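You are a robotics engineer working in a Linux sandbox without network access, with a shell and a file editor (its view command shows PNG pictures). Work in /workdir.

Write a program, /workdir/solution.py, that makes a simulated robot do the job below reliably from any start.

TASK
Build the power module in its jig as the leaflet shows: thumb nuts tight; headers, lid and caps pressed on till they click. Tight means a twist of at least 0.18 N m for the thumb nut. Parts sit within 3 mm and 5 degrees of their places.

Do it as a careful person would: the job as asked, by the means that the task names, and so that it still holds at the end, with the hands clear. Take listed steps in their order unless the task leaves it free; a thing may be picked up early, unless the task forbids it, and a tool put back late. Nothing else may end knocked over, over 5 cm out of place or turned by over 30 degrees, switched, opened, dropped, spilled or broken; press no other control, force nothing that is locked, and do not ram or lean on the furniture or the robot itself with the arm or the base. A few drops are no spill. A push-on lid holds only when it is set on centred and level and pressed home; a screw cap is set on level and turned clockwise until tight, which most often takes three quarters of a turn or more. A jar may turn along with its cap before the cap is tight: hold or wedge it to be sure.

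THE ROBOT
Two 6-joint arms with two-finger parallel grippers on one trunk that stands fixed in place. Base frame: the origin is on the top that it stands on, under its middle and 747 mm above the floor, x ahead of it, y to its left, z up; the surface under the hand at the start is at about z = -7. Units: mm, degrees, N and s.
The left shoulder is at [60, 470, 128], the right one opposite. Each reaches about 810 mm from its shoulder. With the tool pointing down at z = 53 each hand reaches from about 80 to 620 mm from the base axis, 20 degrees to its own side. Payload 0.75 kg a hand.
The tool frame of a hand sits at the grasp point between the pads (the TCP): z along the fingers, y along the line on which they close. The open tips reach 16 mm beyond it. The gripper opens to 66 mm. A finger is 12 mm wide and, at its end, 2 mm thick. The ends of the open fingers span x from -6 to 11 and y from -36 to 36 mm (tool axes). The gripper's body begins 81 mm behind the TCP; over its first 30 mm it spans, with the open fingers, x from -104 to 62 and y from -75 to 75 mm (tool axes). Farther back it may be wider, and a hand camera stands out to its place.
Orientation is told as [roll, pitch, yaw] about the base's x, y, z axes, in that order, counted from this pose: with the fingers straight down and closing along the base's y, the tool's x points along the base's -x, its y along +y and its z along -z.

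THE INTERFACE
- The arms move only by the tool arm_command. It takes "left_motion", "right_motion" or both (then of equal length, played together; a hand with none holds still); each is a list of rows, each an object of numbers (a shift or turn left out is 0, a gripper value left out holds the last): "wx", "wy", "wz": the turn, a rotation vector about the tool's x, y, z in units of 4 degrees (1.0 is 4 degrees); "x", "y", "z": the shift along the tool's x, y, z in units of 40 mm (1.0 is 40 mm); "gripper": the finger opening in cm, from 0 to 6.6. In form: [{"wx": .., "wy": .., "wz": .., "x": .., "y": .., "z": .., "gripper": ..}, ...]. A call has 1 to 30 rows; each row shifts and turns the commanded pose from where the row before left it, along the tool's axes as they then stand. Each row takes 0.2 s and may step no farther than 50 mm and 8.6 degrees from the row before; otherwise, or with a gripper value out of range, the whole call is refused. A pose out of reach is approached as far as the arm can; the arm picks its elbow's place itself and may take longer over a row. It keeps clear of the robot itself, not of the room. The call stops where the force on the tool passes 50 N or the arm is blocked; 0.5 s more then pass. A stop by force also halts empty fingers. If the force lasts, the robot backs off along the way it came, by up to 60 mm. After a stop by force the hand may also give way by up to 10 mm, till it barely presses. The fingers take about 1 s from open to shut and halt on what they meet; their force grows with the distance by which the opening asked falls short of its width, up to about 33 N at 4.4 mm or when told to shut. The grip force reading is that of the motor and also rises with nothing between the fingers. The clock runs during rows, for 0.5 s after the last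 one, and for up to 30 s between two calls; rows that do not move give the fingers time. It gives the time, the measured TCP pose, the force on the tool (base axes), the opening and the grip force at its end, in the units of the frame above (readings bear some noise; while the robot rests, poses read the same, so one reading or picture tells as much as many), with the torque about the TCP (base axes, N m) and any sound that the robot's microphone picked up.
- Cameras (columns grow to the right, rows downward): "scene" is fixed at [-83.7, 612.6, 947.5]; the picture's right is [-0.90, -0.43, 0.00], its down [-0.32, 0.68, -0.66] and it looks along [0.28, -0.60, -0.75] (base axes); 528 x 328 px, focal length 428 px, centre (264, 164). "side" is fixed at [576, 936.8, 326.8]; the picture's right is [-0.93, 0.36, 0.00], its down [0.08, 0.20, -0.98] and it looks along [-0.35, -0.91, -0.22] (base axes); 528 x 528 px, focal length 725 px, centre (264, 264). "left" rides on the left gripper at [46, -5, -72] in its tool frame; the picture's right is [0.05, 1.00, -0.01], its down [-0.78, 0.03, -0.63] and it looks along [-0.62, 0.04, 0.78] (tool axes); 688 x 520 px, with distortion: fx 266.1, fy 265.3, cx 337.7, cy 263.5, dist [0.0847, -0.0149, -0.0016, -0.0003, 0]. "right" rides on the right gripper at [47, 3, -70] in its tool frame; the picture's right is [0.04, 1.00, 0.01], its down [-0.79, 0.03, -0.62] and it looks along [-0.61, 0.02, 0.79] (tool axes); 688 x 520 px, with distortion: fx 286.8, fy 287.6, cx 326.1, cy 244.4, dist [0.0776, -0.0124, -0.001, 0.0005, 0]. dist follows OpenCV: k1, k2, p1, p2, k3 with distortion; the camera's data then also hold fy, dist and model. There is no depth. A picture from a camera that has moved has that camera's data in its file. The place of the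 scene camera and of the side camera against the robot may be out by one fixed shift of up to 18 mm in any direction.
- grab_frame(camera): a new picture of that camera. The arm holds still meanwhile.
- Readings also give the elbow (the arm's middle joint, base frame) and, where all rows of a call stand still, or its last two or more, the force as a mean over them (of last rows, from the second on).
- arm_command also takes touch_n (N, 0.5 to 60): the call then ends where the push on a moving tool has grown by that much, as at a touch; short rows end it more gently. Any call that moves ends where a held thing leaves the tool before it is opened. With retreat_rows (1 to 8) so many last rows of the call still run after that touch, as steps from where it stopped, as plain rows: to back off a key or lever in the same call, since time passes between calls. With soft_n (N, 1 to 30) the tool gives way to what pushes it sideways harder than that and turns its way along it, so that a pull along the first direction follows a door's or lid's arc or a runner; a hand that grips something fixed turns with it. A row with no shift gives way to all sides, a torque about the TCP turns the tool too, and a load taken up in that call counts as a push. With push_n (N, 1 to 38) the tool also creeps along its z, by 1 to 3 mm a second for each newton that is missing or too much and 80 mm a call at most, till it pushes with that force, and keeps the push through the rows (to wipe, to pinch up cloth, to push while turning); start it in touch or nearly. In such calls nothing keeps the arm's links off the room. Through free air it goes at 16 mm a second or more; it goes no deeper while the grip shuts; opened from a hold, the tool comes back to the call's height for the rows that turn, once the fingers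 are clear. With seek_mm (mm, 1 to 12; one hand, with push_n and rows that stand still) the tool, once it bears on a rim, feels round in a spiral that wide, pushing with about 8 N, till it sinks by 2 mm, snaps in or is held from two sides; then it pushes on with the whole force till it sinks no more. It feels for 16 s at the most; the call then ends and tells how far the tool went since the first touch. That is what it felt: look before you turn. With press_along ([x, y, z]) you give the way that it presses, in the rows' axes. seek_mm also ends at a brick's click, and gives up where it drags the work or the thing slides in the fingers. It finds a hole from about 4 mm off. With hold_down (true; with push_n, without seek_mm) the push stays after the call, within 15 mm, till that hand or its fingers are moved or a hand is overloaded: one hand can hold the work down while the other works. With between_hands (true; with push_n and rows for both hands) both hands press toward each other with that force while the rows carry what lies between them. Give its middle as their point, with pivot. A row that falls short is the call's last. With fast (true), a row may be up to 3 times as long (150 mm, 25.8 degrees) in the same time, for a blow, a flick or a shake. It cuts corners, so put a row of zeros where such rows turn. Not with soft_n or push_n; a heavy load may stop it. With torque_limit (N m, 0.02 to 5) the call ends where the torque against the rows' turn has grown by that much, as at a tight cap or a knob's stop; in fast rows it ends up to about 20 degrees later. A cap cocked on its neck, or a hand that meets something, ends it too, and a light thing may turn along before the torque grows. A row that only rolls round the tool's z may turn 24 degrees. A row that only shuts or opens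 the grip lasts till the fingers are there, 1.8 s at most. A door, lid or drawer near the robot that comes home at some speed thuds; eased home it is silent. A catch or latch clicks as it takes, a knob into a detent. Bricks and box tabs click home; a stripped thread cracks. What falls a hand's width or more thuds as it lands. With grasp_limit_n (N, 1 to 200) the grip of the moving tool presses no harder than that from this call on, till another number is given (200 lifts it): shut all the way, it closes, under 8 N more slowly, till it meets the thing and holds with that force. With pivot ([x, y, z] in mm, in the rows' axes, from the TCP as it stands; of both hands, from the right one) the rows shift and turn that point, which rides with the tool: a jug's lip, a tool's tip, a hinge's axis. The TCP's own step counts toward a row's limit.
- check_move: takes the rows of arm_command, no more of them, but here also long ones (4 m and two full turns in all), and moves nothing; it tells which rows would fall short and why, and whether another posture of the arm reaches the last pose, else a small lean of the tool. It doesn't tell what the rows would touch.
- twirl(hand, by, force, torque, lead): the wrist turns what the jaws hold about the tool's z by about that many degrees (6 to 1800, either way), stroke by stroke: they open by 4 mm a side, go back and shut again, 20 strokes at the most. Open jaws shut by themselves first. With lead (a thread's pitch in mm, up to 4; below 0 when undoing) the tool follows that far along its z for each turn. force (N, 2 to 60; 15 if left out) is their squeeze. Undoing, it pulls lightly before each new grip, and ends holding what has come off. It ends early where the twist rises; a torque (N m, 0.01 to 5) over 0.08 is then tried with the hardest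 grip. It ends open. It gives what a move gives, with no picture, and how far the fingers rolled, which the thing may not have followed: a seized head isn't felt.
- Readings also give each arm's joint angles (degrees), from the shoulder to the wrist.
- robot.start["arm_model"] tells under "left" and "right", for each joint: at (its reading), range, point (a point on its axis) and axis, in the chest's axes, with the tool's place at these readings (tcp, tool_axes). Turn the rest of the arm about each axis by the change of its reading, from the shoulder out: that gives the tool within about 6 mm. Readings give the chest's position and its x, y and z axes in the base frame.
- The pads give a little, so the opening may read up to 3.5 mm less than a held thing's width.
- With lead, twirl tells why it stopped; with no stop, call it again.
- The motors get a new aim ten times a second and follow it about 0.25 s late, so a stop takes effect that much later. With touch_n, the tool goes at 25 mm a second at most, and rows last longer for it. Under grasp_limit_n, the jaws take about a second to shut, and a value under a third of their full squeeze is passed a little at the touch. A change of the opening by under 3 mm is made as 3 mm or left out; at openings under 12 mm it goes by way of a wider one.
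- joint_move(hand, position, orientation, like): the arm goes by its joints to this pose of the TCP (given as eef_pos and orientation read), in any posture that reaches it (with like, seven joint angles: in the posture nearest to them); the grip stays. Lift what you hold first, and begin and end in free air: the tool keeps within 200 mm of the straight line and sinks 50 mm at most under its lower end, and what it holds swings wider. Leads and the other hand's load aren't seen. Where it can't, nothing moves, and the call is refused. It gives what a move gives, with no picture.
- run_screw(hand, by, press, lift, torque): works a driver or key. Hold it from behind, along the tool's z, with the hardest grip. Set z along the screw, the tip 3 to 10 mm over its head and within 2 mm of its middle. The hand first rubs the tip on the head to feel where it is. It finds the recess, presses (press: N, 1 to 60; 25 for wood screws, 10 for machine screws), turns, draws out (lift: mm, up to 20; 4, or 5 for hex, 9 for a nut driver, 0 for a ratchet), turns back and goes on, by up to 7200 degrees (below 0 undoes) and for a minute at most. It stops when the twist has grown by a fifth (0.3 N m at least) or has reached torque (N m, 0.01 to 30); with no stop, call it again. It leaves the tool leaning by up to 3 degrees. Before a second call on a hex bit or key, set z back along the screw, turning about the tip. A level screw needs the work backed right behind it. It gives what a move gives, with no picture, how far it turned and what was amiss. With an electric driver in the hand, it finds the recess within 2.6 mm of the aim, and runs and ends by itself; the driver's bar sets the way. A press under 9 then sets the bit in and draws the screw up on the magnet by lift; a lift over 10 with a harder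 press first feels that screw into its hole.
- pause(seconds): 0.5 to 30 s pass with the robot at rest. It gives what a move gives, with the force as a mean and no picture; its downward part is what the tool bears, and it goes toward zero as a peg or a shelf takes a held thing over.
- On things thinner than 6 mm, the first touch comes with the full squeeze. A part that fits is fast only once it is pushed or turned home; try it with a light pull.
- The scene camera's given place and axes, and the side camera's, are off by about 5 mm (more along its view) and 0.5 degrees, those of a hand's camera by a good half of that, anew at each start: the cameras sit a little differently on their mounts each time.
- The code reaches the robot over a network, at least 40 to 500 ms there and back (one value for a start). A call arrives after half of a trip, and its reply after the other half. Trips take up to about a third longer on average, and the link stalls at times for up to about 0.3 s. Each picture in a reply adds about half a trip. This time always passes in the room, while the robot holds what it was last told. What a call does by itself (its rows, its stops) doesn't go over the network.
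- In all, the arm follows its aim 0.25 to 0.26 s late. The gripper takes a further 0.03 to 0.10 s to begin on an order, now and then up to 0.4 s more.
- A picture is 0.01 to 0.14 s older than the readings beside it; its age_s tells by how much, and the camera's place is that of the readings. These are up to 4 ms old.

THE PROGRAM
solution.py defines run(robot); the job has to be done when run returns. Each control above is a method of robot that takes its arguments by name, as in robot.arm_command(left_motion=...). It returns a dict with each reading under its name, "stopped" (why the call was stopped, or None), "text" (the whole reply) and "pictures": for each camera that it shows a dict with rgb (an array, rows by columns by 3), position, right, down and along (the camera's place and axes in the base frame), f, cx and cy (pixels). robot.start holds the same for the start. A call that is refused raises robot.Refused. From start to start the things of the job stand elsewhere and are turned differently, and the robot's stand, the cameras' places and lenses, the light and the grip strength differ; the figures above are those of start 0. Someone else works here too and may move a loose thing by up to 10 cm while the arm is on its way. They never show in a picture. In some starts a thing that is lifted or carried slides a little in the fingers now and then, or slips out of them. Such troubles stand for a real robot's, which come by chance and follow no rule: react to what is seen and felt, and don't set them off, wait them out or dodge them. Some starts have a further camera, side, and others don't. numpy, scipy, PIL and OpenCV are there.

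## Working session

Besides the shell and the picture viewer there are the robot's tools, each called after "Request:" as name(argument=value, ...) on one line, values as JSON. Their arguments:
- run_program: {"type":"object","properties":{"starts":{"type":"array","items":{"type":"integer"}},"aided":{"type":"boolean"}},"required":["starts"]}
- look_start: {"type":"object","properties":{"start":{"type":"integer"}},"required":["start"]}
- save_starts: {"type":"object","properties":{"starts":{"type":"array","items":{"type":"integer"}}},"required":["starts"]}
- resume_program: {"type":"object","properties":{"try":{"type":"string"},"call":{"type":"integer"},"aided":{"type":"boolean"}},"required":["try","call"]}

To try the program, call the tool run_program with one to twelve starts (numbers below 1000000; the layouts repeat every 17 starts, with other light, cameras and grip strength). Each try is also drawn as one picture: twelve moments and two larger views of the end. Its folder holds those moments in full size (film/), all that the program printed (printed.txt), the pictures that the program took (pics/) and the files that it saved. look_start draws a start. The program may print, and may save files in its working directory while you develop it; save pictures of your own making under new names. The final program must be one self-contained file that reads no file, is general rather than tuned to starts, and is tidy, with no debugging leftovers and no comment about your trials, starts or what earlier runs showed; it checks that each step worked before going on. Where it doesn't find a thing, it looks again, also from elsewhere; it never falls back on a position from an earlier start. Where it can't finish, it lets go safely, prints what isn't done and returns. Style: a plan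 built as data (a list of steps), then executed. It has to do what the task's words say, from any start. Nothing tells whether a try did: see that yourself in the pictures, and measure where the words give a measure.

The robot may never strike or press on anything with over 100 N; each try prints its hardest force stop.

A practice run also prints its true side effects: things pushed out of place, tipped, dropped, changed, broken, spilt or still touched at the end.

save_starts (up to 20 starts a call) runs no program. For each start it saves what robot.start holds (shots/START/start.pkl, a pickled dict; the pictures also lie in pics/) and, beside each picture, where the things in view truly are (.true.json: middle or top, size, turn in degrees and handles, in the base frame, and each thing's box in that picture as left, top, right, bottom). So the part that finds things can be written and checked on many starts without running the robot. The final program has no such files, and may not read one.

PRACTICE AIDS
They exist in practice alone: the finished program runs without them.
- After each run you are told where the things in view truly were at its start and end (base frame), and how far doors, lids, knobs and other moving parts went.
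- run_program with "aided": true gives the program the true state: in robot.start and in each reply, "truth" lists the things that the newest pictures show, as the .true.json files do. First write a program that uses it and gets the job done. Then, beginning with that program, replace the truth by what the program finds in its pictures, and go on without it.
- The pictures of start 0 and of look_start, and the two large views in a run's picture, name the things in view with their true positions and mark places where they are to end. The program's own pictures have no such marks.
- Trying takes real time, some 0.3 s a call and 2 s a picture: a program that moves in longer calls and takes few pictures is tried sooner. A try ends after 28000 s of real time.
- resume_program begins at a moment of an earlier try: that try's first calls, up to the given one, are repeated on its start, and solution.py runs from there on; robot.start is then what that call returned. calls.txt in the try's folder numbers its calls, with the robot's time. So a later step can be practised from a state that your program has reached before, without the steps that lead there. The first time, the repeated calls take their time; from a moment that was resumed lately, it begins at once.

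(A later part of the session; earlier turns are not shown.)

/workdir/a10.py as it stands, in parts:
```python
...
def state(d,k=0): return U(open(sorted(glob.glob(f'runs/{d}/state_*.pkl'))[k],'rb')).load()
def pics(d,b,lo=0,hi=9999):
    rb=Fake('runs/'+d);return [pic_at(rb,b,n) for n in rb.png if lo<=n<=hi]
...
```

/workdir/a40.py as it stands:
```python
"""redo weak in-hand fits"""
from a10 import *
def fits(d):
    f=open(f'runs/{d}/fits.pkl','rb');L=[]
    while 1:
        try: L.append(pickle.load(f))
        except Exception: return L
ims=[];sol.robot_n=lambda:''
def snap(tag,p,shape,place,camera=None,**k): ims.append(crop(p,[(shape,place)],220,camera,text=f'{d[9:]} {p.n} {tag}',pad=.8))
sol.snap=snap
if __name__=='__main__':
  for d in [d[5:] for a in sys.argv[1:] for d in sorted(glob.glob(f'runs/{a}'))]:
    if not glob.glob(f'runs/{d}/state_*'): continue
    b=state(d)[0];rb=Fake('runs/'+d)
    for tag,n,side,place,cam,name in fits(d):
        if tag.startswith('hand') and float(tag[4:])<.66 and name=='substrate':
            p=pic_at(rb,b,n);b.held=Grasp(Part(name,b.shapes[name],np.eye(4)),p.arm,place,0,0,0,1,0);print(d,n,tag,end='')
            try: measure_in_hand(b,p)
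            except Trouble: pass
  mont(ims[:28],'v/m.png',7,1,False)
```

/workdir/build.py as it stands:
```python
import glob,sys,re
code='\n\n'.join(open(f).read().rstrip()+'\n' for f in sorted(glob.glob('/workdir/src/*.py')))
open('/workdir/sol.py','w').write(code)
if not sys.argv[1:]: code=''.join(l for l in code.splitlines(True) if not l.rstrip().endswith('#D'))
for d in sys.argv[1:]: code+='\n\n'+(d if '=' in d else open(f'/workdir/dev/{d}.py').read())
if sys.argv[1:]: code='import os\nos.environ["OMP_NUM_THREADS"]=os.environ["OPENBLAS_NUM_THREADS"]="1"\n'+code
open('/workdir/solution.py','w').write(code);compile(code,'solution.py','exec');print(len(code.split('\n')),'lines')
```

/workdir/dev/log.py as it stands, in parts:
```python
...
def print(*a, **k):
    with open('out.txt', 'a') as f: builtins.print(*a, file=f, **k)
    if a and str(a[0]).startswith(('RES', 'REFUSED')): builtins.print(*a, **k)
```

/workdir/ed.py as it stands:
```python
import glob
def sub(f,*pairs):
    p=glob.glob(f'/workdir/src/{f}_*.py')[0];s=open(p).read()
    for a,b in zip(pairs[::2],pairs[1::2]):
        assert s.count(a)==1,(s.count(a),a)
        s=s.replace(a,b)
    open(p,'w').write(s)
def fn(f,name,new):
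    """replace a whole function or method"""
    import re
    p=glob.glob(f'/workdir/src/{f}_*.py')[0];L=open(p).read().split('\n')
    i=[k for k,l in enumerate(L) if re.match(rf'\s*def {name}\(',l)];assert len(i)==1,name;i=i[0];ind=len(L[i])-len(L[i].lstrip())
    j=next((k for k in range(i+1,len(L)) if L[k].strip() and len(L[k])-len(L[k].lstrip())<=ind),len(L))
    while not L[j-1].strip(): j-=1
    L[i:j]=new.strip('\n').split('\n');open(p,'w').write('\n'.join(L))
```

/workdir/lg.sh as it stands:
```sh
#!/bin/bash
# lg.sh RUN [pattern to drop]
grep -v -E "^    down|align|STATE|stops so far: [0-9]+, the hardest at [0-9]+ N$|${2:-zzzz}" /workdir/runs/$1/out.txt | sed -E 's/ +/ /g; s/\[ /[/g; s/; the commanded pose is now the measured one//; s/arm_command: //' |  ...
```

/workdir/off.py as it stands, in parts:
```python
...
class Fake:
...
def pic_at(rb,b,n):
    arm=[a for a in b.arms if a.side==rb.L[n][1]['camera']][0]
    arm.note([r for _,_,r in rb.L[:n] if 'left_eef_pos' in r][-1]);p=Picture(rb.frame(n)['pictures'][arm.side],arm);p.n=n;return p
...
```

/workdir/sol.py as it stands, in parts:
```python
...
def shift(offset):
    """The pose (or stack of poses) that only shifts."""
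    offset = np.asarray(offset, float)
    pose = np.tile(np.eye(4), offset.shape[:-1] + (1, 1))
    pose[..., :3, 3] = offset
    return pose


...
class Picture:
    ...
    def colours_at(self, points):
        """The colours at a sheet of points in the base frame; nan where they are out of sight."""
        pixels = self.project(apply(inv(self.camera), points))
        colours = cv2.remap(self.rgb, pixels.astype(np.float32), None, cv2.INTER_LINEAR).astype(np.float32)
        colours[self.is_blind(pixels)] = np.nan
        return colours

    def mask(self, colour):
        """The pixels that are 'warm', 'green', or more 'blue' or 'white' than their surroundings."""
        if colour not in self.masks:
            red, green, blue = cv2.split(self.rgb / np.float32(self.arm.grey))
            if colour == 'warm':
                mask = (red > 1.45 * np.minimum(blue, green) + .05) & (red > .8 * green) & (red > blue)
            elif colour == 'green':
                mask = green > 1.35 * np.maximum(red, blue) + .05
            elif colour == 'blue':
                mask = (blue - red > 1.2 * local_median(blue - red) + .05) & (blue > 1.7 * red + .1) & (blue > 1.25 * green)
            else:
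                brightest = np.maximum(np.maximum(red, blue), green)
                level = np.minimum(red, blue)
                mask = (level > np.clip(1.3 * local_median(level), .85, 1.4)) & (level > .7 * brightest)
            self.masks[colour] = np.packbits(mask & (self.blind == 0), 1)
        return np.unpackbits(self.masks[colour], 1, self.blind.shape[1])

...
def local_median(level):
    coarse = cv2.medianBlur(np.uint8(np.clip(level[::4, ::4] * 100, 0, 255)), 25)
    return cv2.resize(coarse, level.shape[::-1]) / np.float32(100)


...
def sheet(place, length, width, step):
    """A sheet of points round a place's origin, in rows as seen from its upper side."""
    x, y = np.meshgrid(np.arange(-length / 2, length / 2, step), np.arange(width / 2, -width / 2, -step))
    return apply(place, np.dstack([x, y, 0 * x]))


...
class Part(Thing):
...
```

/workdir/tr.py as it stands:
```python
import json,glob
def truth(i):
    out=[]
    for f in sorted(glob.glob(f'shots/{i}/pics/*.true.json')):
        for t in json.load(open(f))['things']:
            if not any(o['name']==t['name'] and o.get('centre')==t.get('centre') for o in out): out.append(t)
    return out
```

View /workdir/v/m.png

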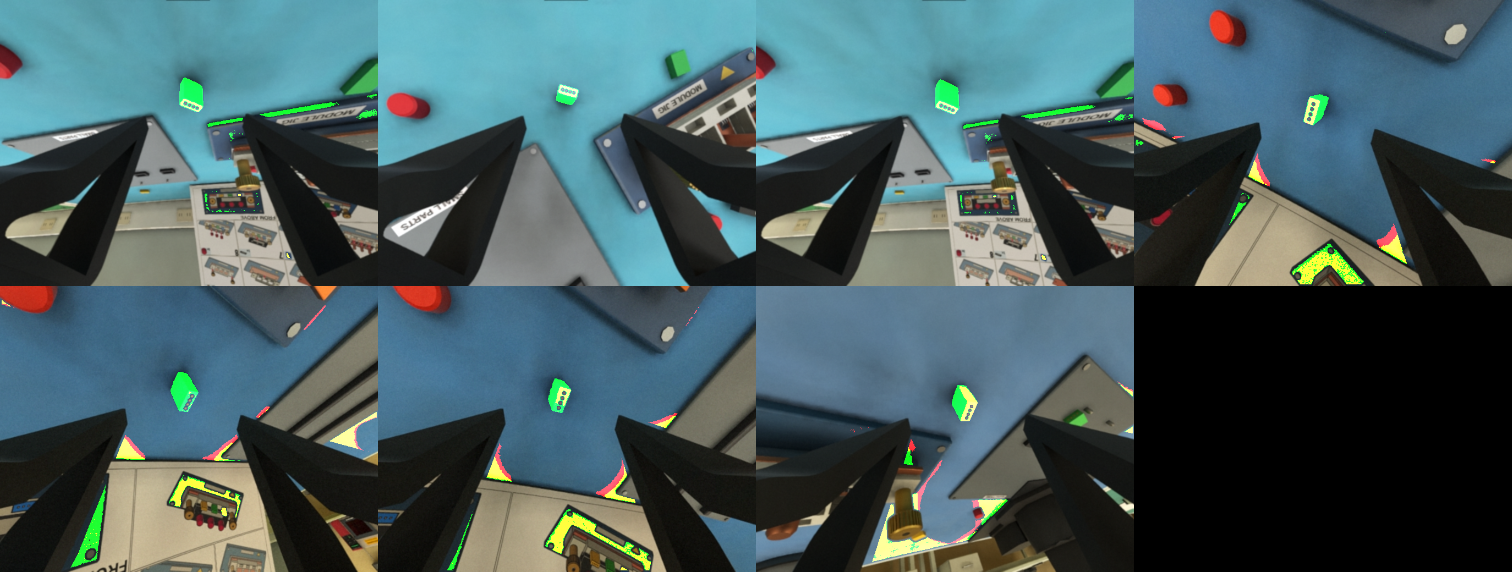

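```bash
cd /workdir && cat a23.py; cat > a45.py <<'E'
"""tint of header, jig, mat"""
from a40 import *
def tint(c,p):
    r,g,b=(c/p.arm.grey).reshape(-1,3).T
    return np.nanpercentile((b-g)/(b+g+.1)*4,[10,50,90]),np.nanpercentile((b-r)/(b+r+.1)*4,[10,50,90])
for d in [d[5:] for a in sys.argv[1:] for d in sorted(glob.glob(f'runs/{a}'))]:
    if not glob.glob(f'runs/{d}/state_*'): continue
    b=state(d)[0];rb=Fake('runs/'+d)
    F=[f for f in fits(d) if f[0].startswith('insp') and f[5]=='blue header']
    if not F: continue
    tag,n,side,place,cam,name=F[0]
    p=pic_at(rb,b,n);part=Part(name,b.shapes[name],place)
    print(d,'header',*tint(p.colours_at(sheet(shift(part.middle),8,8,1)),p),end=' ')
    P=[q for q in pics(d,b,5,60) if q.arm is p.arm]
    J=b.fixtures['jig'].place
    print('jig',*tint(np.vstack([q.colours_at(sheet(J@shift([0,36,10]),150,10,3)) for q in P]),p),end=' ')
    print('mat',*tint(np.vstack([q.colours_at(sheet(J@shift([0,66,0]),150,10,3)) for q in P]),p))
E
python3 a45.py '024_*' '022_*' 2>/dev/null
```

```text
"""discover offline on the survey pictures of full runs; compare with truth"""
from a10 import *
from tr import truth
log=[];sol.print=lambda *a:log.append(a)
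def setup(d):
    b=state(d)[0];n=int(sorted(glob.glob(f'runs/{d}/state_*.pkl'))[0][-8:-4])
    b.parts=[];b.shapes={name:model(kind.model,b.scale) for name,kind in KINDS.items()}
    return b,pics(d,b,4,n)
if __name__=='__main__':
  for a in sys.argv[1:]:
    for d in sorted(glob.glob(f'runs/{a}')):
        d=d[5:]
        if not glob.glob(f'runs/{d}/state_*'): continue
        b,P=setup(d);t0=time.time();log.clear();discover(b,P)
        i=int(d.split('start')[1]);T=truth(i) if os.path.exists(f'shots/{i}') else []
        bad=[p.name for p in b.parts if T and min([np.linalg.norm(p.middle-t['centre']) for t in T if all(w in t['name'] for w in p.name.split())]+[99])>9]
        print(d,'%.0fs'%(time.time()-t0),'missing',b.missing(),'far',bad,' '.join('%s:%.2f'%(p.name[:3],p.score) for p in sorted(b.parts,key=lambda p:p.name) if p.score<.75 or p.name in('lid','housing')))
024_start23 header [0.82 0.84 0.85] [1.68 1.7  1.71] jig [0.5  0.55 0.59] [0.89 0.99 1.09] mat [-0.04  0.21  0.23] [0.02 0.96 1.01]
024_start24 header [1.32 1.33 1.35] [1.99 2.02 2.05] jig [0.6  0.64 0.68] [0.87 0.95 1.04] mat [0.59 0.62 0.65] [0.94 0.99 1.03]
024_start28 header [1.41 1.42 1.44] [2.14 2.16 2.18] jig [0.65 0.71 0.77] [0.9 1.  1.1] mat [0.53 0.56 0.58] [1.17 1.22 1.25]
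024_start29 header [1.1  1.11 1.13] [1.96 1.98 2.01] jig [0.46 0.5  0.56] [0.69 0.75 0.86] mat [0.32 0.34 0.35] [1.1  1.15 1.19]
024_start31 header [1.26 1.27 1.29] [2.11 2.13 2.15] jig [0.62 0.67 0.73] [0.96 1.07 1.18] mat [0.63 0.65 0.68] [1.19 1.23 1.28]
024_start36 header [0.96 0.97 0.98] [1.89 1.92 1.94] jig [0.36 0.41 0.45] [0.73 0.84 0.92] mat [0.17 0.19 0.22] [1.24 1.28 1.33]
024_start37 header [0.95 0.97 0.98] [1.82 1.85 1.89] jig [-0.21  0.07  0.51] [-0.28  0.12  0.93] mat [-0.25 -0.11  0.17] [-0.33 -0.17  0.78]
024_start38 header [1.11 1.12 1.13] [2.3  2.32 2.35] jig [0.44 0.53 0.57] [0.71 0.88 0.96] mat [-0.12  0.53  0.57] [-0.18  1.34  1.43]
024_start42 header [1.12 1.13 1.15] [1.88 1.89 1.92] jig [0.57 0.62 0.66] [0.89 0.99 1.07] mat [0.77 0.81 0.85] [1.49 1.54 1.6 ]
024_start43 header [1.51 1.53 1.56] [2.36 2.39 2.43] jig [0.65 0.7  0.77] [0.91 0.99 1.09] mat [0.65 0.68 0.71] [1.45 1.5  1.55]
024_start49 header [1.2  1.22 1.25] [2.33 2.36 2.4 ] jig [0.48 0.52 0.56] [0.9  0.99 1.08] mat [0.23 0.25 0.27] [0.92 0.96 1.  ]
024_start51 header [1.03 1.04 1.05] [2.1  2.11 2.12] jig [0.51 0.56 0.6 ] [0.93 1.05 1.15] mat [0.63 0.65 0.67] [1.17 1.21 1.24]
022_start19 header [1.32 1.34 1.35] [2.48 2.51 2.56] jig [0.55 0.6  0.65] [0.95 1.04 1.14] mat [0.27 0.3  0.31] [1.24 1.28 1.32]
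022_start20 header [1.11 1.12 1.13] [2.29 2.32 2.38] jig [-0.12  0.34  0.64] [-0.3   0.39  0.94] mat [-0.19 -0.03  0.49] [-0.36 -0.19  1.02]
022_start21 header [1.18 1.2  1.22] [1.99 2.03 2.06] jig [0.42 0.49 0.55] [0.85 1.06 1.2 ] mat [-0.1   0.27  0.29] [-0.1   0.97  1.05]
022_start22 header [1.23 1.25 1.26] [2.14 2.16 2.18] jig [0.44 0.51 0.55] [0.85 1.   1.1 ] mat [0.57 0.59 0.62] [1.05 1.08 1.11]
022_start26 header [1.08 1.11 1.15] [1.86 1.91 1.96] jig [0.58 0.64 0.71] [0.92 1.03 1.17] mat [0.49 0.52 0.55] [1.19 1.24 1.29]
022_start27 header [0.99 1.   1.02] [2.07 2.09 2.11] jig [0.42 0.46 0.49] [0.8  0.9  0.97] mat [0.47 0.48 0.51] [0.98 1.02 1.05]
022_start30 header [1.28 1.29 1.31] [2.12 2.14 2.16] jig [0.56 0.6  0.63] [0.97 1.06 1.14] mat [-0.21  0.25  0.29] [-0.26  1.11  1.22]
022_start33 header [1.3  1.34 1.38] [1.97 2.   2.04] jig [0.6  0.64 0.69] [0.91 0.99 1.05] mat [0.45 0.48 0.51] [0.99 1.03 1.08]
022_start34 header [1.24 1.25 1.26] [2.28 2.31 2.33] jig [0.61 0.66 0.71] [0.91 0.98 1.06] mat [0.39 0.4  0.42] [1.05 1.08 1.12]
022_start35 header [1.06 1.07 1.09] [2.2  2.21 2.23] jig [0.49 0.54 0.58] [0.91 1.01 1.1 ] mat [0.56 0.59 0.61] [1.18 1.22 1.26]
```

```bash
cd /workdir && cat > /tmp/e1.py <<'E'
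from ed import *
sub(30,"""                mask = (blue - red > 1.2 * local_median(blue - red) + .05) & (blue > 1.7 * red + .1) & (blue > 1.25 * green)
""","""                tint = 4 * (blue - green) / (blue + green + .1)
                mask = (tint > np.clip(local_median(tint) + .2, .5, 1.1)) & (blue > 2.1 * red + .02)
""")
E
PYTHONPATH=. python3 /tmp/e1.py && python3 build.py log state main "DEV.update(tries=6)" && python3 a44.py '024_*' '022_*' | awk '{print $1,$2,$(NF-6),$(NF-4),$(NF-2),$(NF-1),$NF}' | sort -k4 -n | head -12; (python3 a23.py '024_*' > /tmp/o1.txt 2>&1 & python3 a23.py '022_*' > /tmp/o2.txt 2>&1; wait; cat /tmp/o1.txt /tmp/o2.txt)
```

```text
2105 lines
024_start37 563 0.00 0.00 0.00 2680 4069
024_start37 565 0.00 0.00 0.00 3563 3459
022_start35 626 0.87 0.82 0.86 1197 6100
024_start36 621 0.85 0.82 0.92 923 1077
024_start42 657 0.80 0.84 0.85 4060 4235
022_start20 923 0.95 0.85 0.87 1263 4911
024_start42 677 0.82 0.85 0.83 3844 4146
024_start49 612 0.85 0.85 0.90 1232 1400
024_start23 644 0.89 0.86 0.90 1137 1486
024_start36 641 0.74 0.86 0.90 1147 1404
022_start35 628 0.79 0.87 0.96 1028 8542
024_start36 638 0.77 0.87 0.90 1142 1381
024_start23 11s missing [] far [] gre:0.74 hou:0.95 lid:0.84 nut:0.71 nut:0.71
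024_start24 10s missing ['cap'] far [] hou:0.86 lid:0.75 nut:0.67 nut:0.73
024_start28 10s missing [] far [] hou:0.92 lid:0.80 nut:0.69 nut:0.66
024_start29 13s missing [] far [] blu:0.74 cap:0.73 cap:0.75 hou:0.89 lid:0.78 nut:0.71
024_start31 24s missing [] far [] blu:0.72 cap:0.75 hou:0.71 lid:0.61 nut:0.69 nut:0.70
024_start36 19s missing [] far [] blu:0.74 cap:0.73 hou:0.89 lid:0.90 nut:0.69 nut:0.65 sub:0.59
024_start37 12s missing [] far [] blu:0.71 hou:0.95 lid:0.81 nut:0.68 nut:0.65
024_start38 10s missing [] far [] blu:0.74 cap:0.73 cap:0.74 hou:0.95 lid:0.90 nut:0.63 nut:0.67 yel:0.71
024_start42 13s missing [] far [] hou:0.93 lid:0.81 nut:0.69
024_start43 11s missing [] far [] blu:0.75 cap:0.74 hou:0.95 lid:0.87 nut:0.71 nut:0.72
024_start49 9s missing [] far [] cap:0.75 hou:0.86 lid:0.75
024_start51 10s missing [] far [] gre:0.71 hou:0.92 lid:0.76 nut:0.69 nut:0.63 yel:0.74
022_start19 11s missing [] far [] blu:0.69 cap:0.75 hou:0.91 lid:0.85 nut:0.70 sub:0.75 yel:0.73
022_start20 11s missing [] far [] cap:0.74 hou:0.92 lid:0.77 nut:0.73 nut:0.66
022_start21 13s missing [] far [] hou:0.95 lid:0.86 nut:0.75 nut:0.72
022_start22 12s missing [] far [] hou:0.93 lid:0.84 nut:0.72 nut:0.72
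022_start25 11s missing [] far [] cap:0.72 cap:0.72 hou:0.90 lid:0.84 nut:0.73 nut:0.75 sub:0.55
022_start26 12s missing [] far [] blu:0.71 cap:0.63 hou:0.88 lid:0.85 nut:0.66 nut:0.65 yel:0.73
022_start27 9s missing [] far [] hou:0.88 lid:0.87 nut:0.71 nut:0.73
022_start30 13s missing [] far [] blu:0.70 cap:0.74 cap:0.72 hou:0.76 lid:0.65 nut:0.62 nut:0.67 sub:0.60 yel:0.70
022_start33 9s missing [] far [] cap:0.72 hou:0.95 lid:0.80 nut:0.72 nut:0.67
022_start34 13s missing ['substrate'] far [] cap:0.75 hou:0.95 lid:0.69 nut:0.70 nut:0.64
022_start35 9s missing [] far [] cap:0.69 cap:0.75 gre:0.75 hou:0.96 lid:0.75 nut:0.66 nut:0.60 sub:0.70 yel:0.69Traceback (most recent call last):
  File "/workdir/a44.py", line 23, in <module>
    mont(ims[:16],'v/m.png',4,1,False)
    ~~~~^^^^^^^^^^^^^^^^^^^^^^^^^^^^^^
  File "/workdir/mont.py", line 14, in mont
    cv2.imwrite(out,np.vstack([np.hstack(ims[k:k+cols]) for k in range(0,len(ims),cols)]))
                    ~~~~~~~~~^^^^^^^^^^^^^^^^^^^^^^^^^^^^^^^^^^^^^^^^^^^^^^^^^^^^^^^^^^^^
    return _nx.concatenate(arrs, 0, dtype=dtype, casting=casting)
           ~~~~~~~~~~~~~~~^^^^^^^^^^^^^^^^^^^^^^^^^^^^^^^^^^^^^^^
ValueError: need at least one array to concatenate
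```

```bash
cd /workdir && cat src/85_handling.py src/90_steps.py
```

```text
# ---------------------------------------------------------------- taking a part and setting it down

WEIGHTS = {'plate': 2.7, 'housing': .5, 'nut': .6, 'lid': .5, 'substrate': .35}
METAL = ('plate', 'nut', 'substrate')


def pick(bench, grasp, pictures):
    """Takes a part, after a last look at it from just before it."""
    arm, part = grasp.arm, grasp.part
    bench.travel(arm, arm.solve(part.place @ inv(grasp.hold) @ shift(-50 * Z)))
    picture = arm.photograph()
    still_there = measure(bench, part, [View(picture, picture.camera)], (2, 2, 1, 2, 2, 3), (5, 4, 3, 2))
    print('  last look', robot_n(), round(still_there.score, 2), untwist(inv(part.place) @ still_there.place) / U6)  #D
    snap('last%.2f' % still_there.score, picture, part.shape, still_there.place)  #D
    if still_there.score < .4:
        raise Trouble(f'the {part.name} seems to have been moved')
    part.place = measure(bench, part, views_of(bench, part, pictures + [picture]), (2, 2, 2, 3, 3, 4), (3, 2, 2)).place
    rest_on_floor(bench, part)
    arm.grip(grasp.width + 12)
    tool = part.place @ inv(grasp.hold)
    arm.line(shift(9 * Z) @ tool @ shift(-8 * Z), step=14, rest=0)
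    arm.come_down(tool, PAD, 1.2, 3)
    before = arm.tool  #D
    arm.grip(0, grasp_limit_n=200 if part.name in METAL else 25)
    if arm.opening > grasp.width + 2:
        arm.relax()
        arm.grip(0)
    print('  gripped', robot_n(), arm.opening, 'of', round(grasp.width, 1), arm.reply[arm.side + '_gripper_force'], untwist(inv(before) @ arm.tool) / U6)  #D
    if not -4.5 < arm.opening - grasp.width < 2:
        raise Trouble(f'the fingers missed the {part.name}')
    grasp.hold = shift(apply(inv(arm.tool) @ tool, PAD) * [1, 0, 1] - PAD) @ grasp.hold
    bench.held, arm.payload = grasp, WEIGHTS.get(part.name, 0.)
    arm.line(shift(40 * Z) @ arm.tool)


def measure_in_hand(bench, picture):
    """Finds how the held part sits in the fingers, where it may have slid."""
    grasp, part, view = bench.held, bench.held.part, View(picture, picture.arm.eye)
    found = fit(part.shape, grasp.hold, [view], [.01] * 6, [2])
    settled = fit(part.shape, grasp.hold, [view], (.3, .3, .3, .5, 1, .5), (6, 4, 3, 2, 2))
    found = settled if settled.score > found.score + .03 else found
    turns = [angle * Y for angle in (0, -10, 10, -22, 22)]
    turns += [angle * grasp.hold[:3, 2] for angle in (-4, 4, -8, 8, -13, 13) if part.name == 'substrate']
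    for turn in turns if found.score < .72 else ():
        start = twist(np.r_[PAD, turn * DEG]) @ shift(-PAD) @ grasp.hold
        slid = fit(part.shape, start, [view], (1, .4, 1, 1, 3, 1), (8, 6, 4, 3, 2, 2), slide=24)
        found = slid if slid.score > found.score + .08 else found
    print('  in hand', robot_n(), round(found.score, 2), found.count, apply(found.place, part.shape.middle) - apply(grasp.hold, part.shape.middle), untwist(found.place @ inv(grasp.hold))[3:] / DEG)  #D
    snap('hand%.2f' % found.score, picture, part.shape, found.place, picture.arm.eye)  #D
    if found.score < .45:
        raise Trouble(f'the {part.name} does not sit in the fingers as it should')
    grasp.hold = found.place
    part.place = grasp.arm.tool @ grasp.hold


def carry(bench, place):
    arm = bench.held.arm
    bench.travel(arm, arm.solve(place @ inv(bench.held.hold)))


def release(bench):
    grasp, arm = bench.held, bench.held.arm
    grasp.part.place, bench.held, arm.payload = arm.tool @ grasp.hold, None, 0.
    arm.relax()
    arm.grip(grasp.width + 8)
    arm.line(arm.tool @ shift(-45 * Z))


def set_down(bench, place):
    """Sets the held part down on the bench."""
    arm = bench.held.arm
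    carry(bench, shift(30 * Z) @ place)
    with contextlib.suppress(Trouble):
        measure_in_hand(bench, arm.photograph())
    arm.come_down(shift(2.5 * Z) @ place @ inv(bench.held.hold), PAD, 1.5, 2)
    arm.nudge(((place - arm.tool @ bench.held.hold)[2, 3] - 2) * Z)
    print('  set down', robot_n(), untwist(inv(place) @ arm.tool @ bench.held.hold) / U6)  #D
    release(bench)


def sight_seat(bench, seat):
    """Where the held part has to go, in the arm's own reckoning, from one picture of both."""
    picture = bench.held.arm.photograph()
    measure_in_hand(bench, picture)
    return nearest_turn(bench.held.part, picture.camera @ inv(aligned_view(bench, picture).camera) @ seat)


def lower(grasp, seat, entry, guided):
    """Lowers the held part bit by bit into its seat; gives the height over it that was reached.

    Where it stalls too early, but below the height from which its seat guides it, it is wiggled.
    """
    def height():
        return (grasp.arm.tool @ grasp.hold - seat)[2, 3]

    arm, asked = grasp.arm, height()
    while height() > entry.goal + 1:
        before, travel = height(), min(height() - entry.goal + 1.5, 5)
        arm.nudge(-travel * Z)
        asked -= travel
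        print('    at', robot_n(), untwist(inv(seat) @ grasp.arm.tool @ grasp.hold) / U6, grasp.arm.reply[grasp.arm.side + '_wrist_force'], round(height() - asked, 1))  #D
        if before - height() < .45 * travel:
            stalled = height()
            if entry.enough < stalled < guided:
                ease = max(stalled - asked - 3, 0)
                arm.nudge(ease * Z)
                asked += ease
                for angle in (.85, 1.4):
                    if stalled - height() < .6:
                        arm.wiggle(angle)
                        print('    at', robot_n(), untwist(inv(seat) @ grasp.arm.tool @ grasp.hold) / U6, grasp.arm.reply[grasp.arm.side + '_wrist_force'], 'wiggled')  #D
            if stalled - height() < .6:
                break
    return height()


def insert(bench, seat, entry):
    """Lowers the held part into its seat, until it may be let go."""
    grasp, arm = bench.held, bench.held.arm
    carry(bench, shift((entry.first - entry.goal + 20) * Z) @ grasp.target)
    for attempt, beside in enumerate(.8 * np.array([0 * X, 0 * X, X, -X, Y, -Y, 0 * X])):
        aim = sight_seat(bench, seat)
        arm.come_down(shift(beside + (entry.first + 3) * Z) @ aim @ inv(grasp.hold), grasp.hold[:3, 3], .45, 5)
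        height = lower(grasp, aim, entry, entry.first + (-3.5 if attempt < 5 else 3))
        if height <= entry.enough:
            return
        arm.nudge(10 * Z)
        arm.line(shift((entry.first + 9 - height) * Z) @ arm.tool, step=5)
    raise Trouble(f'the {grasp.part.name} does not go into its seat')


def stand_over(bench, part, point, tip, opening, turns):
    """Brings a hand, pointing down, just over the pose with its tip at a point of a seated part; gives arm and pose."""
    tools = shift(point) @ spin('z', turns + np.arctan2(part.place[1, 0], part.place[0, 0])) @ DOWN @ shift(-tip)
    costs = [strain(arm, tools) + abs(np.nan_to_num(arm.solve(tools)[:, 5])) / 3 + (arm is not bench.busy) for arm in bench.arms]
    costs = np.array(costs) + np.minimum(crowding(bench, tools, opening, part), 50)
    arm, turn = divmod(costs.argmin(), len(turns))
    arm, tool = bench.arms[arm], tools[turn]
    arm.tried.append(tool)
    bench.travel(arm, arm.solve(shift(40 * Z) @ tool))
    arm.grip(opening, grasp_limit_n=200)
    arm.line(shift(15 * Z) @ tool, rest=0)
    return arm, tool


def recover(bench):
    """After a mishap: puts back what the hand still holds, and takes the hand up clear."""
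    grasp, arm = bench.held, bench.busy
    arm.relax()
    if grasp and arm.opening > 3:
        arm.line(shift(35 * Z) @ arm.tool, step=5)
        set_down(bench, grasp.origin)
    elif grasp:
        grasp.part.place, bench.held, arm.payload = arm.tool @ grasp.hold, None, 0.
        bench.lose(grasp.part)
    if bench.clearance(arm, arm.joints[None])[0] < 12:
        arm.grip(arm.opening + 10)
        ways_out = [shift(up * Z) @ arm.tool @ shift(-back * Z) for up, back in ((15, 30), (30, 0), (0, 30))]
        arm.line(max(ways_out, key=lambda tool: min(spare_travel(arm.solve(tool)), 0)))


def withdraw(bench):
    """Ends with both hands empty and clear of the work."""
    recover(bench)
    bench.park(*bench.arms)
# ---------------------------------------------------------------- the plan and its steps

class Step(namedtuple('Step', 'action name seat')):
    """What is done, to which part, and where that sits on the jig's block at nominal size."""

    def __str__(self):
        return f'{self.action.__name__.replace("_", " ")} the {self.name}'


TIGHT = .18         # N m
THREAD_PITCH = 1.
STROKE = 270        # degrees that the wrist turns a nut in one grip

# Heights of a model over its seat: where it first meets it, where it is brought, and where it may be let go if it stalls.
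Entry = namedtuple('Entry', 'first goal enough')
ENTRIES = {'plate': (20.5, 0, 1.6), 'housing': (16.5, 0, 1.6), 'nut': (10.5, 5.8, 7.4), 'substrate': (16, 0, 1.6),
           'header': (7.6, 1.6, 3.2), 'lid': (27.5, 12, 16), 'cap': (10.2, 1.7, 3.3)}

# How far beside and over its seat a model may lie, and how far turned, before it is fastened.
LOOSE_FIT = {'nut': (2.2, 8, 12), 'header': (2.2, 3.4, 7), 'lid': (3.3, 4.5, 4), 'cap': (2.2, 3.5, 7)}


def seat_of(bench, step):
    """The step's seat in the base frame; what goes into the housing follows where that truly sits."""
    block = bench.fixtures['jig'].place @ shift(BED * bench.scale * Z)
    housing = [part.place for part in bench.parts if part.name == 'housing' and part.seated]
    if housing and step.name not in ('plate', 'housing', 'nut'):
        block = block @ twist(untwist(inv(block) @ housing[0]) * [1, 1, 0, 0, 0, 1])
    return block @ shift(np.multiply(step.seat, bench.scale))


def part_on(bench, step):
    """The part of the step's kind that is on its seat, rightly or not, if any."""
    return next((part for part in bench.parts if part.name == step.name
                 and np.linalg.norm((part.place - seat_of(bench, step))[:2, 3]) < 6), None)


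def take(bench, name, target):
    """Gets a part of this kind into a hand, so held that it can be brought to the target."""
    if not bench.loose(name):
        raise GiveUp(f'no {name} was found')
    part = min(bench.loose(name), key=lambda part: np.linalg.norm(part.middle - target[:3, 3]))
    for _ in range(5):
        arm = nearest_arm(bench, part.middle)
        pictures = inspect(bench, arm, part)
        if part.kind.model in ('header', 'cap') and not part.ends_known:
            check_ends(bench, arm, part)
        grasp = choose_grasp(bench, part, target)
        if not grasp:
            raise Trouble(f'there is no way to take the {name}')
        print('  grasp', grasp.arm.side, round(grasp.cost, 1), grasp.final, 'leans', [round(angle_between((p @ inv(grasp.hold))[:3, 2], -Z) / DEG) for p in (grasp.origin, grasp.target)], part.middle, grasp.target[:3, 3])  #D
        grasp.arm.tried += [place @ inv(grasp.hold) for place in (grasp.origin, grasp.target)]
        pick(bench, grasp, pictures if grasp.arm is arm else inspect(bench, grasp.arm, part))
        if grasp.final:
            return grasp
        set_down(bench, grasp.target)
    raise Trouble(f'the {name} could not be turned the right way')


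def sits_right(bench, part, seat):
    """Whether a part is seen to lie in its seat, ready to be fastened."""
    return np.less(look_at_seat(bench, part, seat), LOOSE_FIT.get(part.kind.model, (2.2, 1.8, 4))).all()


def set_in(bench, step):
    entry = Entry(*np.multiply(ENTRIES[KINDS[step.name].model], bench.scale))
    if not part_on(bench, step):
        search(bench, step.name)
    part, seat = part_on(bench, step), seat_of(bench, step)
    if not (part and (part.seated or sits_right(bench, part, seat))):
        part = take(bench, step.name, shift(entry.goal * Z) @ seat).part
        insert(bench, seat, entry)
        release(bench)
        if not sits_right(bench, part, seat):
            raise Trouble(f'the {step.name} does not sit right')
    part.seated = True
    return part


def wrist_friction(idle_twists):
    """What the wrist reads while it turns against nothing; rather too much than too little."""
    return max(np.median(idle_twists), .7 * DEAD_BAND[5] / COMPLIANCE[5] / 1000)


def turn_until_snug(arm, idle_twists, free_turn):
    """One stroke on the nut in the fingers, in short steps beyond its free turn; true as soon as it resists."""
    turned_by = 0
    while turned_by < STROKE:
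        angle = 90 if turned_by + 90 < free_turn else 22.5
        arm.roll(angle)
        turned_by += angle
        if arm.twist_felt > wrist_friction(idle_twists) + .1:
            print('    snug', robot_n(), round(arm.twist_felt - wrist_friction(idle_twists), 2), 'beyond free', round(turned_by - free_turn))  #D
            return True
        idle_twists.append(arm.twist_felt)
    return False


def firm_twist(arm, friction):
    """Turns the nut in the fingers on in small steps; gives the twist that it has borne three times."""
    twists = [0., 0., 0.]
    while len(twists) < 24 and sorted(twists)[-3] < 1.5 * TIGHT:
        arm.roll(1.5)
        twists.append(arm.twist_felt - friction)
    print('    twists', robot_n(), np.array(twists[3:]), round(friction, 2))  #D
    return sorted(twists)[-3]


def tighten(bench, step):
    nut, seat = set_in(bench, step), seat_of(bench, step)
    free_turn = ((nut.place - seat)[2, 3] - 1.3) * 360 / THREAD_PITCH
    arm, tool = stand_over(bench, nut, apply(seat, 21 * bench.scale * Z), TIP * Z, 44, around(24))
    wound_back, idle_twists = tool @ spin('z', -140 * DEG - arm.solve(tool)[5]), []
    for _ in range(5):
        arm.roll(3)
        idle_twists.append(arm.twist_felt)
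    snug, borne, tight = False, [], False
    for strokes in range(16):
        arm.come_down(wound_back, TIP * Z, 1.5, 2)
        arm.grip(0, grasp_limit_n=200 if snug else 20)
        if arm.opening < 20:
            raise Trouble('the fingers missed the nut')
        if snug:
            borne.append(firm_twist(arm, wrist_friction(idle_twists)))
            snug, tight = borne[-1] > .13, borne[-1] > 1.45 * TIGHT or sum(np.greater(borne, 1.2 * TIGHT)) > 2
        else:
            snug = turn_until_snug(arm, idle_twists, free_turn - strokes * STROKE)
        arm.relax()
        arm.grip(44)
        if tight:
            break
    print('  tight after', strokes, np.array(borne))  #D
    arm.line(shift(45 * Z) @ arm.tool)
    if look_at_seat(bench, nut, seat)[1] > 1.8 or not tight:
        raise Trouble('the nut is not yet tight on the housing')


def press_home(bench, step):
    part, seat = set_in(bench, step), seat_of(bench, step)
    opening = PITCH * bench.scale - 2 if step.name == 'lid' else 0
    top = apply(part.place, part.shape.high * Z)
    turns = around(12) if step.name == 'cap' else np.radians([75, 90, 105, 255, 270, 285])
    arm, tool = stand_over(bench, part, top + 3 * Z, TIP, opening, turns)
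    arm.come_down(tool, TIP, .9, 3)
    clicks = arm.clicks
    arm.nudge(-4 * Z)
    for _ in range(14):
        if arm.clicks > clicks or arm.force_felt > 43:
            break
        arm.nudge((top - apply(arm.tool, TIP)) * [1, 1, 0] - .4 * Z, 4)
        print('    press', robot_n(), apply(arm.tool, TIP) - top, arm.reply[arm.side + '_wrist_force'])  #D
    clicked, pressed_hard = arm.clicks > clicks, arm.force_felt > 38
    arm.relax()
    arm.line(shift(30 * Z) @ arm.tool)
    beside, over, turn = look_at_seat(bench, part, seat)
    if not clicked: print('RES no click', robot_n(), step.name, round(over, 1))  #D
    part.seated = beside < 2.5 and turn < 5 and (clicked and over < 2.5 or pressed_hard and over < .6)
    if not part.seated:
        raise Trouble(f'the {step.name} has not clicked home')


def make_plan(headers):
    """The leaflet's steps, given its headers from left to right."""
    parts = [('plate', (0, 0, 0), None), ('housing', (0, 0, 4), None)]
    parts += [('nut', (k * STUD_X, 0, 10), tighten) for k in BOTH]
    parts += [('substrate', (k * PITCH, 6.5, 4), None) for k in THREE]
    parts += [(name, (k * PITCH, -20.4, 12.4), press_home) for k, name in zip(THREE, headers)]
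    parts += [('lid', (0, 6.2, 13.2), press_home)]
    parts += [('cap', (k * PITCH, 14.7, 30.5), press_home) for k in THREE]
    return [Step(action, name, seat) for name, seat, fasten in parts for action in (set_in, fasten) if action]


def get_ready(bench):
    """Looks over the bench and reads the leaflet; gives the plan."""
    pictures = look_round(bench)
    plan = make_plan(read_leaflet(bench, pictures))
    discover(bench, pictures)
    bench.unknown_height = 0.
    return plan


def persevere(bench, what, action, *arguments):
    """Does something, and after any trouble tries it anew, with the hand posed otherwise."""
    for arm in bench.arms:
        arm.tried = []
    for attempt in range(8):
        try:
            if attempt:
                recover(bench)
            return action(bench, *arguments)
        except Trouble as trouble:
            print(f'{what}: {trouble}')
            print('RES', robot_n(), what, str(trouble)[:90])  #D
            if attempt >= DEV.get('tries', 9): break  #D
    raise GiveUp(f'"{what}" went wrong time and again')


def run(robot):
    bench, to_do = Bench(robot), ['everything']
    try:
        to_do = persevere(bench, 'get ready', get_ready)
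        while to_do:
            persevere(bench, to_do[0], to_do[0].action, to_do[0])
            del to_do[0]
        print('The power module is built.')
    except GiveUp as reason:
        print(f'Given up, as {reason}. Not done:', ', '.join(map(str, to_do)))
    with contextlib.suppress(GiveUp):
        persevere(bench, 'withdraw', withdraw)
```

```bash
cd /workdir && ./lg.sh 024_start42 | grep -n -A14 -B8 'RES #153'; echo; ./lg.sh 024_start49 | grep -A40 -B8 'RES #795'; echo;  ./lg.sh 024_start23 | grep -A14 -B12 'RES #322'
```

```text
41- at #144 [0.22 0.07 13.81 0.09 0.05 0.23] [0.7, -0.6, 3.6] -0.9
42- at #145 [-0.35 -0.21 9.32 0.1 0.05 0.24] [2.0, -0.7, 3.5] -0.4
43- at #146 [0.21 0.19 6.71 0.2 0.06 0.34] [1.2, -0.6, 7.3] 2.0
44- at #147 [0.37 0.24 6.7 0.3 -0.14 0.35] [1.6, -1.6, 14.1] 7.0
45- at #149 [0.73 0.15 6.69 0.4 -0.25 -0.05] [3.9, -4.9, 11.3] wiggled
46- at #150 [0.74 0.04 6.59 0.4 -0.24 0.05] [0.3, 1.4, 5.6] wiggled
47- in hand #153 0.4 234 [-0.14 0.46 0.98] [0.49 0.24 -0.01]
48-set in the housing: the housing does not sit in the fingers as it should
49:RES #153 set in the housing the housing does not sit in the fingers as it should
50- in hand #157 0.43 235 [2.64 0.38 5.57] [0.19 1.85 0.26]
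51- set down #162 [5.39 4.82 8.43 1.1 -1.65 0.36]
52- inspect housing #169 0.93 2 [-0.84 0.7 -8.19 -1.2 1.73 -0.05]
53- grasp left 5.1 True leans [7, 0] [454.2 411.05 14.39] [291.36 66.26 26.77]
54- last look #172 0.97 [-0.03 -0.13 -0.12 -0.01 -0.06 0.01]
55- gripped #179 52.4 of 53.0 24.1 [-0.49 1.59 2.17 -0.58 -0.17 -0.31]
56- in hand #182 0.94 233 [-0.68 -0.02 -0.35] [0.3 0.06 0.25]
57- at #189 [-0.02 -0.35 13.7 0.08 -0.21 0.2 ] [0.9, -0.2, 3.4] -0.8
58- at #190 [0.4 0.11 8.4 0.09 -0.11 0.21] [0.7, -0.2, 3.0] -1.1
59- at #191 [0.55 0.02 3.71 0.09 -0.21 0.22] [0.6, -0.9, 2.8] -0.8
60- at #192 [0.21 0.04 1.89 0.29 -0.1 0.22] [-0.1, 0.7, 7.6] 2.4
61- at #194 [0.31 0.03 0.19 0.29 -0.11 -0.08] [1.3, -2.1, 7.0] wiggled
62- seat housing #201 0.96 580 [0.35 0.31 -0.21 0. -0.08 -0.1 ]
63-== 2 set in the nut (-72, 0, 10)

 seat yellow header #780 0.78 133 [-0.53 0.17 -0.03 0.75 0.95 0.85]
== 15 set in the lid (0, 6.2, 13.2)
 inspect lid #785 0.8 2 [-0.04 -0.13 -0.02 0.24 -0.07 -0.06]
 grasp left 5.5 True leans [2, 8] [272.13 68.14 10.9 ] [260.76 -41.19 48.34]
 last look #787 0.71 [-0.14 0.13 0.99 -0.91 0.63 -0.02]
 gripped #792 39.8 of 41.1 22.5 [0.19 -0.43 1.43 0.19 -0.31 -0.02]
 in hand #795 0.29 171 [-0.42 -0.14 -3.53] [-0.68 8.62 -0.86]
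set in the lid: the lid does not sit in the fingers as it should
RES #795 set in the lid the lid does not sit in the fingers as it should
 in hand #799 0.79 166 [1.04 0.11 -7.12] [0.22 17.21 -0.12]
 set down #804 [3.26 -4.5 5.23 -1.36 -0.6 0.04]
 inspect lid #812 0.72 2 [-0.87 3.17 -4.8 0.89 0.34 0.1 ]
 grasp right 7.0 True leans [10, 15] [274.74 67.14 11.03] [260.76 -41.19 48.34]
 inspect lid #817 0.85 2 [-0.01 -0.65 -0.02 0.67 0.21 -0.03]
 last look #819 0.83 [-0.36 0.33 0.57 -0.34 0.44 -0.01]
 gripped #824 39.8 of 41.1 22.8 [-0.49 -1.12 3.29 0.19 -0.19 -0.13]
 #826 stopped in row 5 (right hand): the held thing left the tool
set in the lid: the right arm stopped: stopped in row 5 (right hand): the held thing left the tool
RES #826 set in the lid the right arm stopped: stopped in row 5 (right hand): the held thing left the tool; the co
 spot white [276.74 82.96 9.11] lid 0.72
 inspect lid #837 0.72 2 [-0.2 -0.19 0.41 -0.08 -0.32 -0.08]
 grasp left 8.6 True leans [23, 23] [279.54 92.12 7.42] [260.76 -41.19 48.34]
 last look #840 0.72 [-0.22 -0.3 0.05 -0.1 0.17 -0.01]
 gripped #847 39.8 of 41.1 22.6 [-1.88 -0.24 0.79 0.08 -0.32 0.24]
 in hand #851 0.8 175 [-0.15 0.26 -0.05] [-0.14 0.75 0.27]
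 at #858 [0.1 -0.06 24.98 -0.16 -0.02 0.09] [1.2, -0.8, 3.9] -0.4
 at #859 [-0.39 0.05 19.95 -0.15 -0.01 0.23] [1.6, -2.1, 3.0] -0.4
 at #860 [0.38 -0.28 15.05 -0.24 0. 0.32] [1.5, -1.4, 2.7] -0.3
 at #861 [1.37 0.07 12.74 -0.23 -0.39 0.46] [0.8, -0.4, 6.2] 2.0
 seat lid #869 0.8 388 [-0.36 -0.16 1.29 -0.51 -0.05 0.23]
== 16 press home the lid (0, 6.2, 13.2)
 press #876 [0.13 -1.13 0.69] [3.8, -10.6, 13.4]
 press #877 [0.16 -0.85 0.78] [2.7, -5.9, 15.9]
 press #878 [-0.22 0.01 0.66] [2.8, -4.4, 19.0]
 #879 joint_move: heard: snap
 press #879 [0.11 -0.34 -0.05] [2.6, -4.0, 21.1]
 seat lid #886 0.84 362 [0.06 0.06 -0.05 -0.32 0.06 0.22]
== 17 set in the cap (-34.5, 14.7, 30.5)
 inspect cap #892 0.85 2 [-0.25 -0.21 14.11 -179.15 -0.04 -0.25]
 ends [4.29 1.2 ]
 grasp right 4.5 True leans [7, 8] [377.65 -76.96 5.93] [264.1 -6.15 55.28]
 last look #896 0.79 [-0.16 -0.19 -0.03 -0.01 0.21 -0. ]
 gripped #901 17.5 of 18.7 22.4 [-1.23 -0.9 0.7 0.17 -0.38 -0.32]
 in hand #904 0.75 48 [-0.52 0.1 -0.25] [-0.05 0.54 0.01]
 at #913 [0.48 -0.01 7.64 0.22 0.01 0.09] [-0.2, 2.6, 3.9] -0.9
 at #914 [0. 0.2 3.24 0.21 0.02 0.12] [0.8, 1.6, 3.0] -0.3
 at #915 [-0.21 0.43 1.94 0.31 0.12 0.12] [1.1, 3.2, 6.0] 1.5
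 seat cap #923 0.8 155 [-0.06 0.01 1.03 -0.31 -0.3 -0. ]
== 18 press home the cap (-34.5, 14.7, 30.5)

== 3 tighten the nut (-72, 0, 10)
 snug #292 0.32 beyond free 728
 twists #301 [0.18 0.41 0.44 0.41] 0.1
 tight after 9 [0.41]
 seat nut #309 0.65 255 [0.16 0.31 -0.22 0.25 -0.63 0. ]
== 4 set in the nut (72, 0, 10)
 inspect nut #314 0.7 2 [-0.02 0.03 -0.27 -0.14 -0.01 0.01]
 grasp right 12.5 True leans [41, 53] [506.23 -247.51 3.68] [281.71 -49.43 29.86]
 last look #316 0.75 [0.16 0.25 0.32 0. -0.02 -0. ]
 gripped #321 23.4 of 24.7 32.8 [-0.76 -0.07 0.34 0.23 0.06 -1.17]
 #322 stopped in row 5 (right hand): the held thing left the tool
set in the nut: the right arm stopped: stopped in row 5 (right hand): the held thing left the tool
RES #322 set in the nut the right arm stopped: stopped in row 5 (right hand): the held thing left the tool; the co
 spot warm [477.32 -264.79 2.22] nut 0.75
 inspect nut #332 0.68 2 [0.03 -0.12 0.45 -0.34 -0.27 0.05]
 grasp right 24.2 False leans [45, 47] [477.37 -264.54 7.6 ] [291.68 -185.87 10.04]
 last look #334 0.63 [-1.61 -0.66 -0.03 -0.02 0.05 0.01]
 gripped #341 12.0 of 13.9 33.0 [0.93 -0.61 0.37 -0. 0.1 -0.72]
 in hand #344 0.64 114 [-0.59 0.04 0.04] [0.17 0.88 -0.17]
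 set down #347 [-0.22 0.22 1.39 0.31 0.26 0.05]
 inspect nut #355 0.69 2 [0.01 1.5 0.55 -0.17 -0.81 -0. ]
 grasp right 11.8 True leans [46, 45] [299.53 -202.52 9.75] [281.71 -49.43 29.86]
 last look #357 0.71 [-0.28 0.12 0.18 -0.17 -0.66 0.01]
 gripped #362 23.4 of 24.7 33.4 [-1.48 -0.34 0.91 -0.15 0.3 0.61]
 in hand #365 0.75 107 [-0.14 -0.09 -0.49] [0.04 -0.27 -0.04]
 at #370 [0.11 0.26 7.96 0.49 -0.18 0.52] [-0.7, 0.4, 2.7] 0.0
 at #371 [-0.4 0.09 6.04 0.35 -0.09 0.48] [-1.8, 0.3, 6.7] 2.2
```

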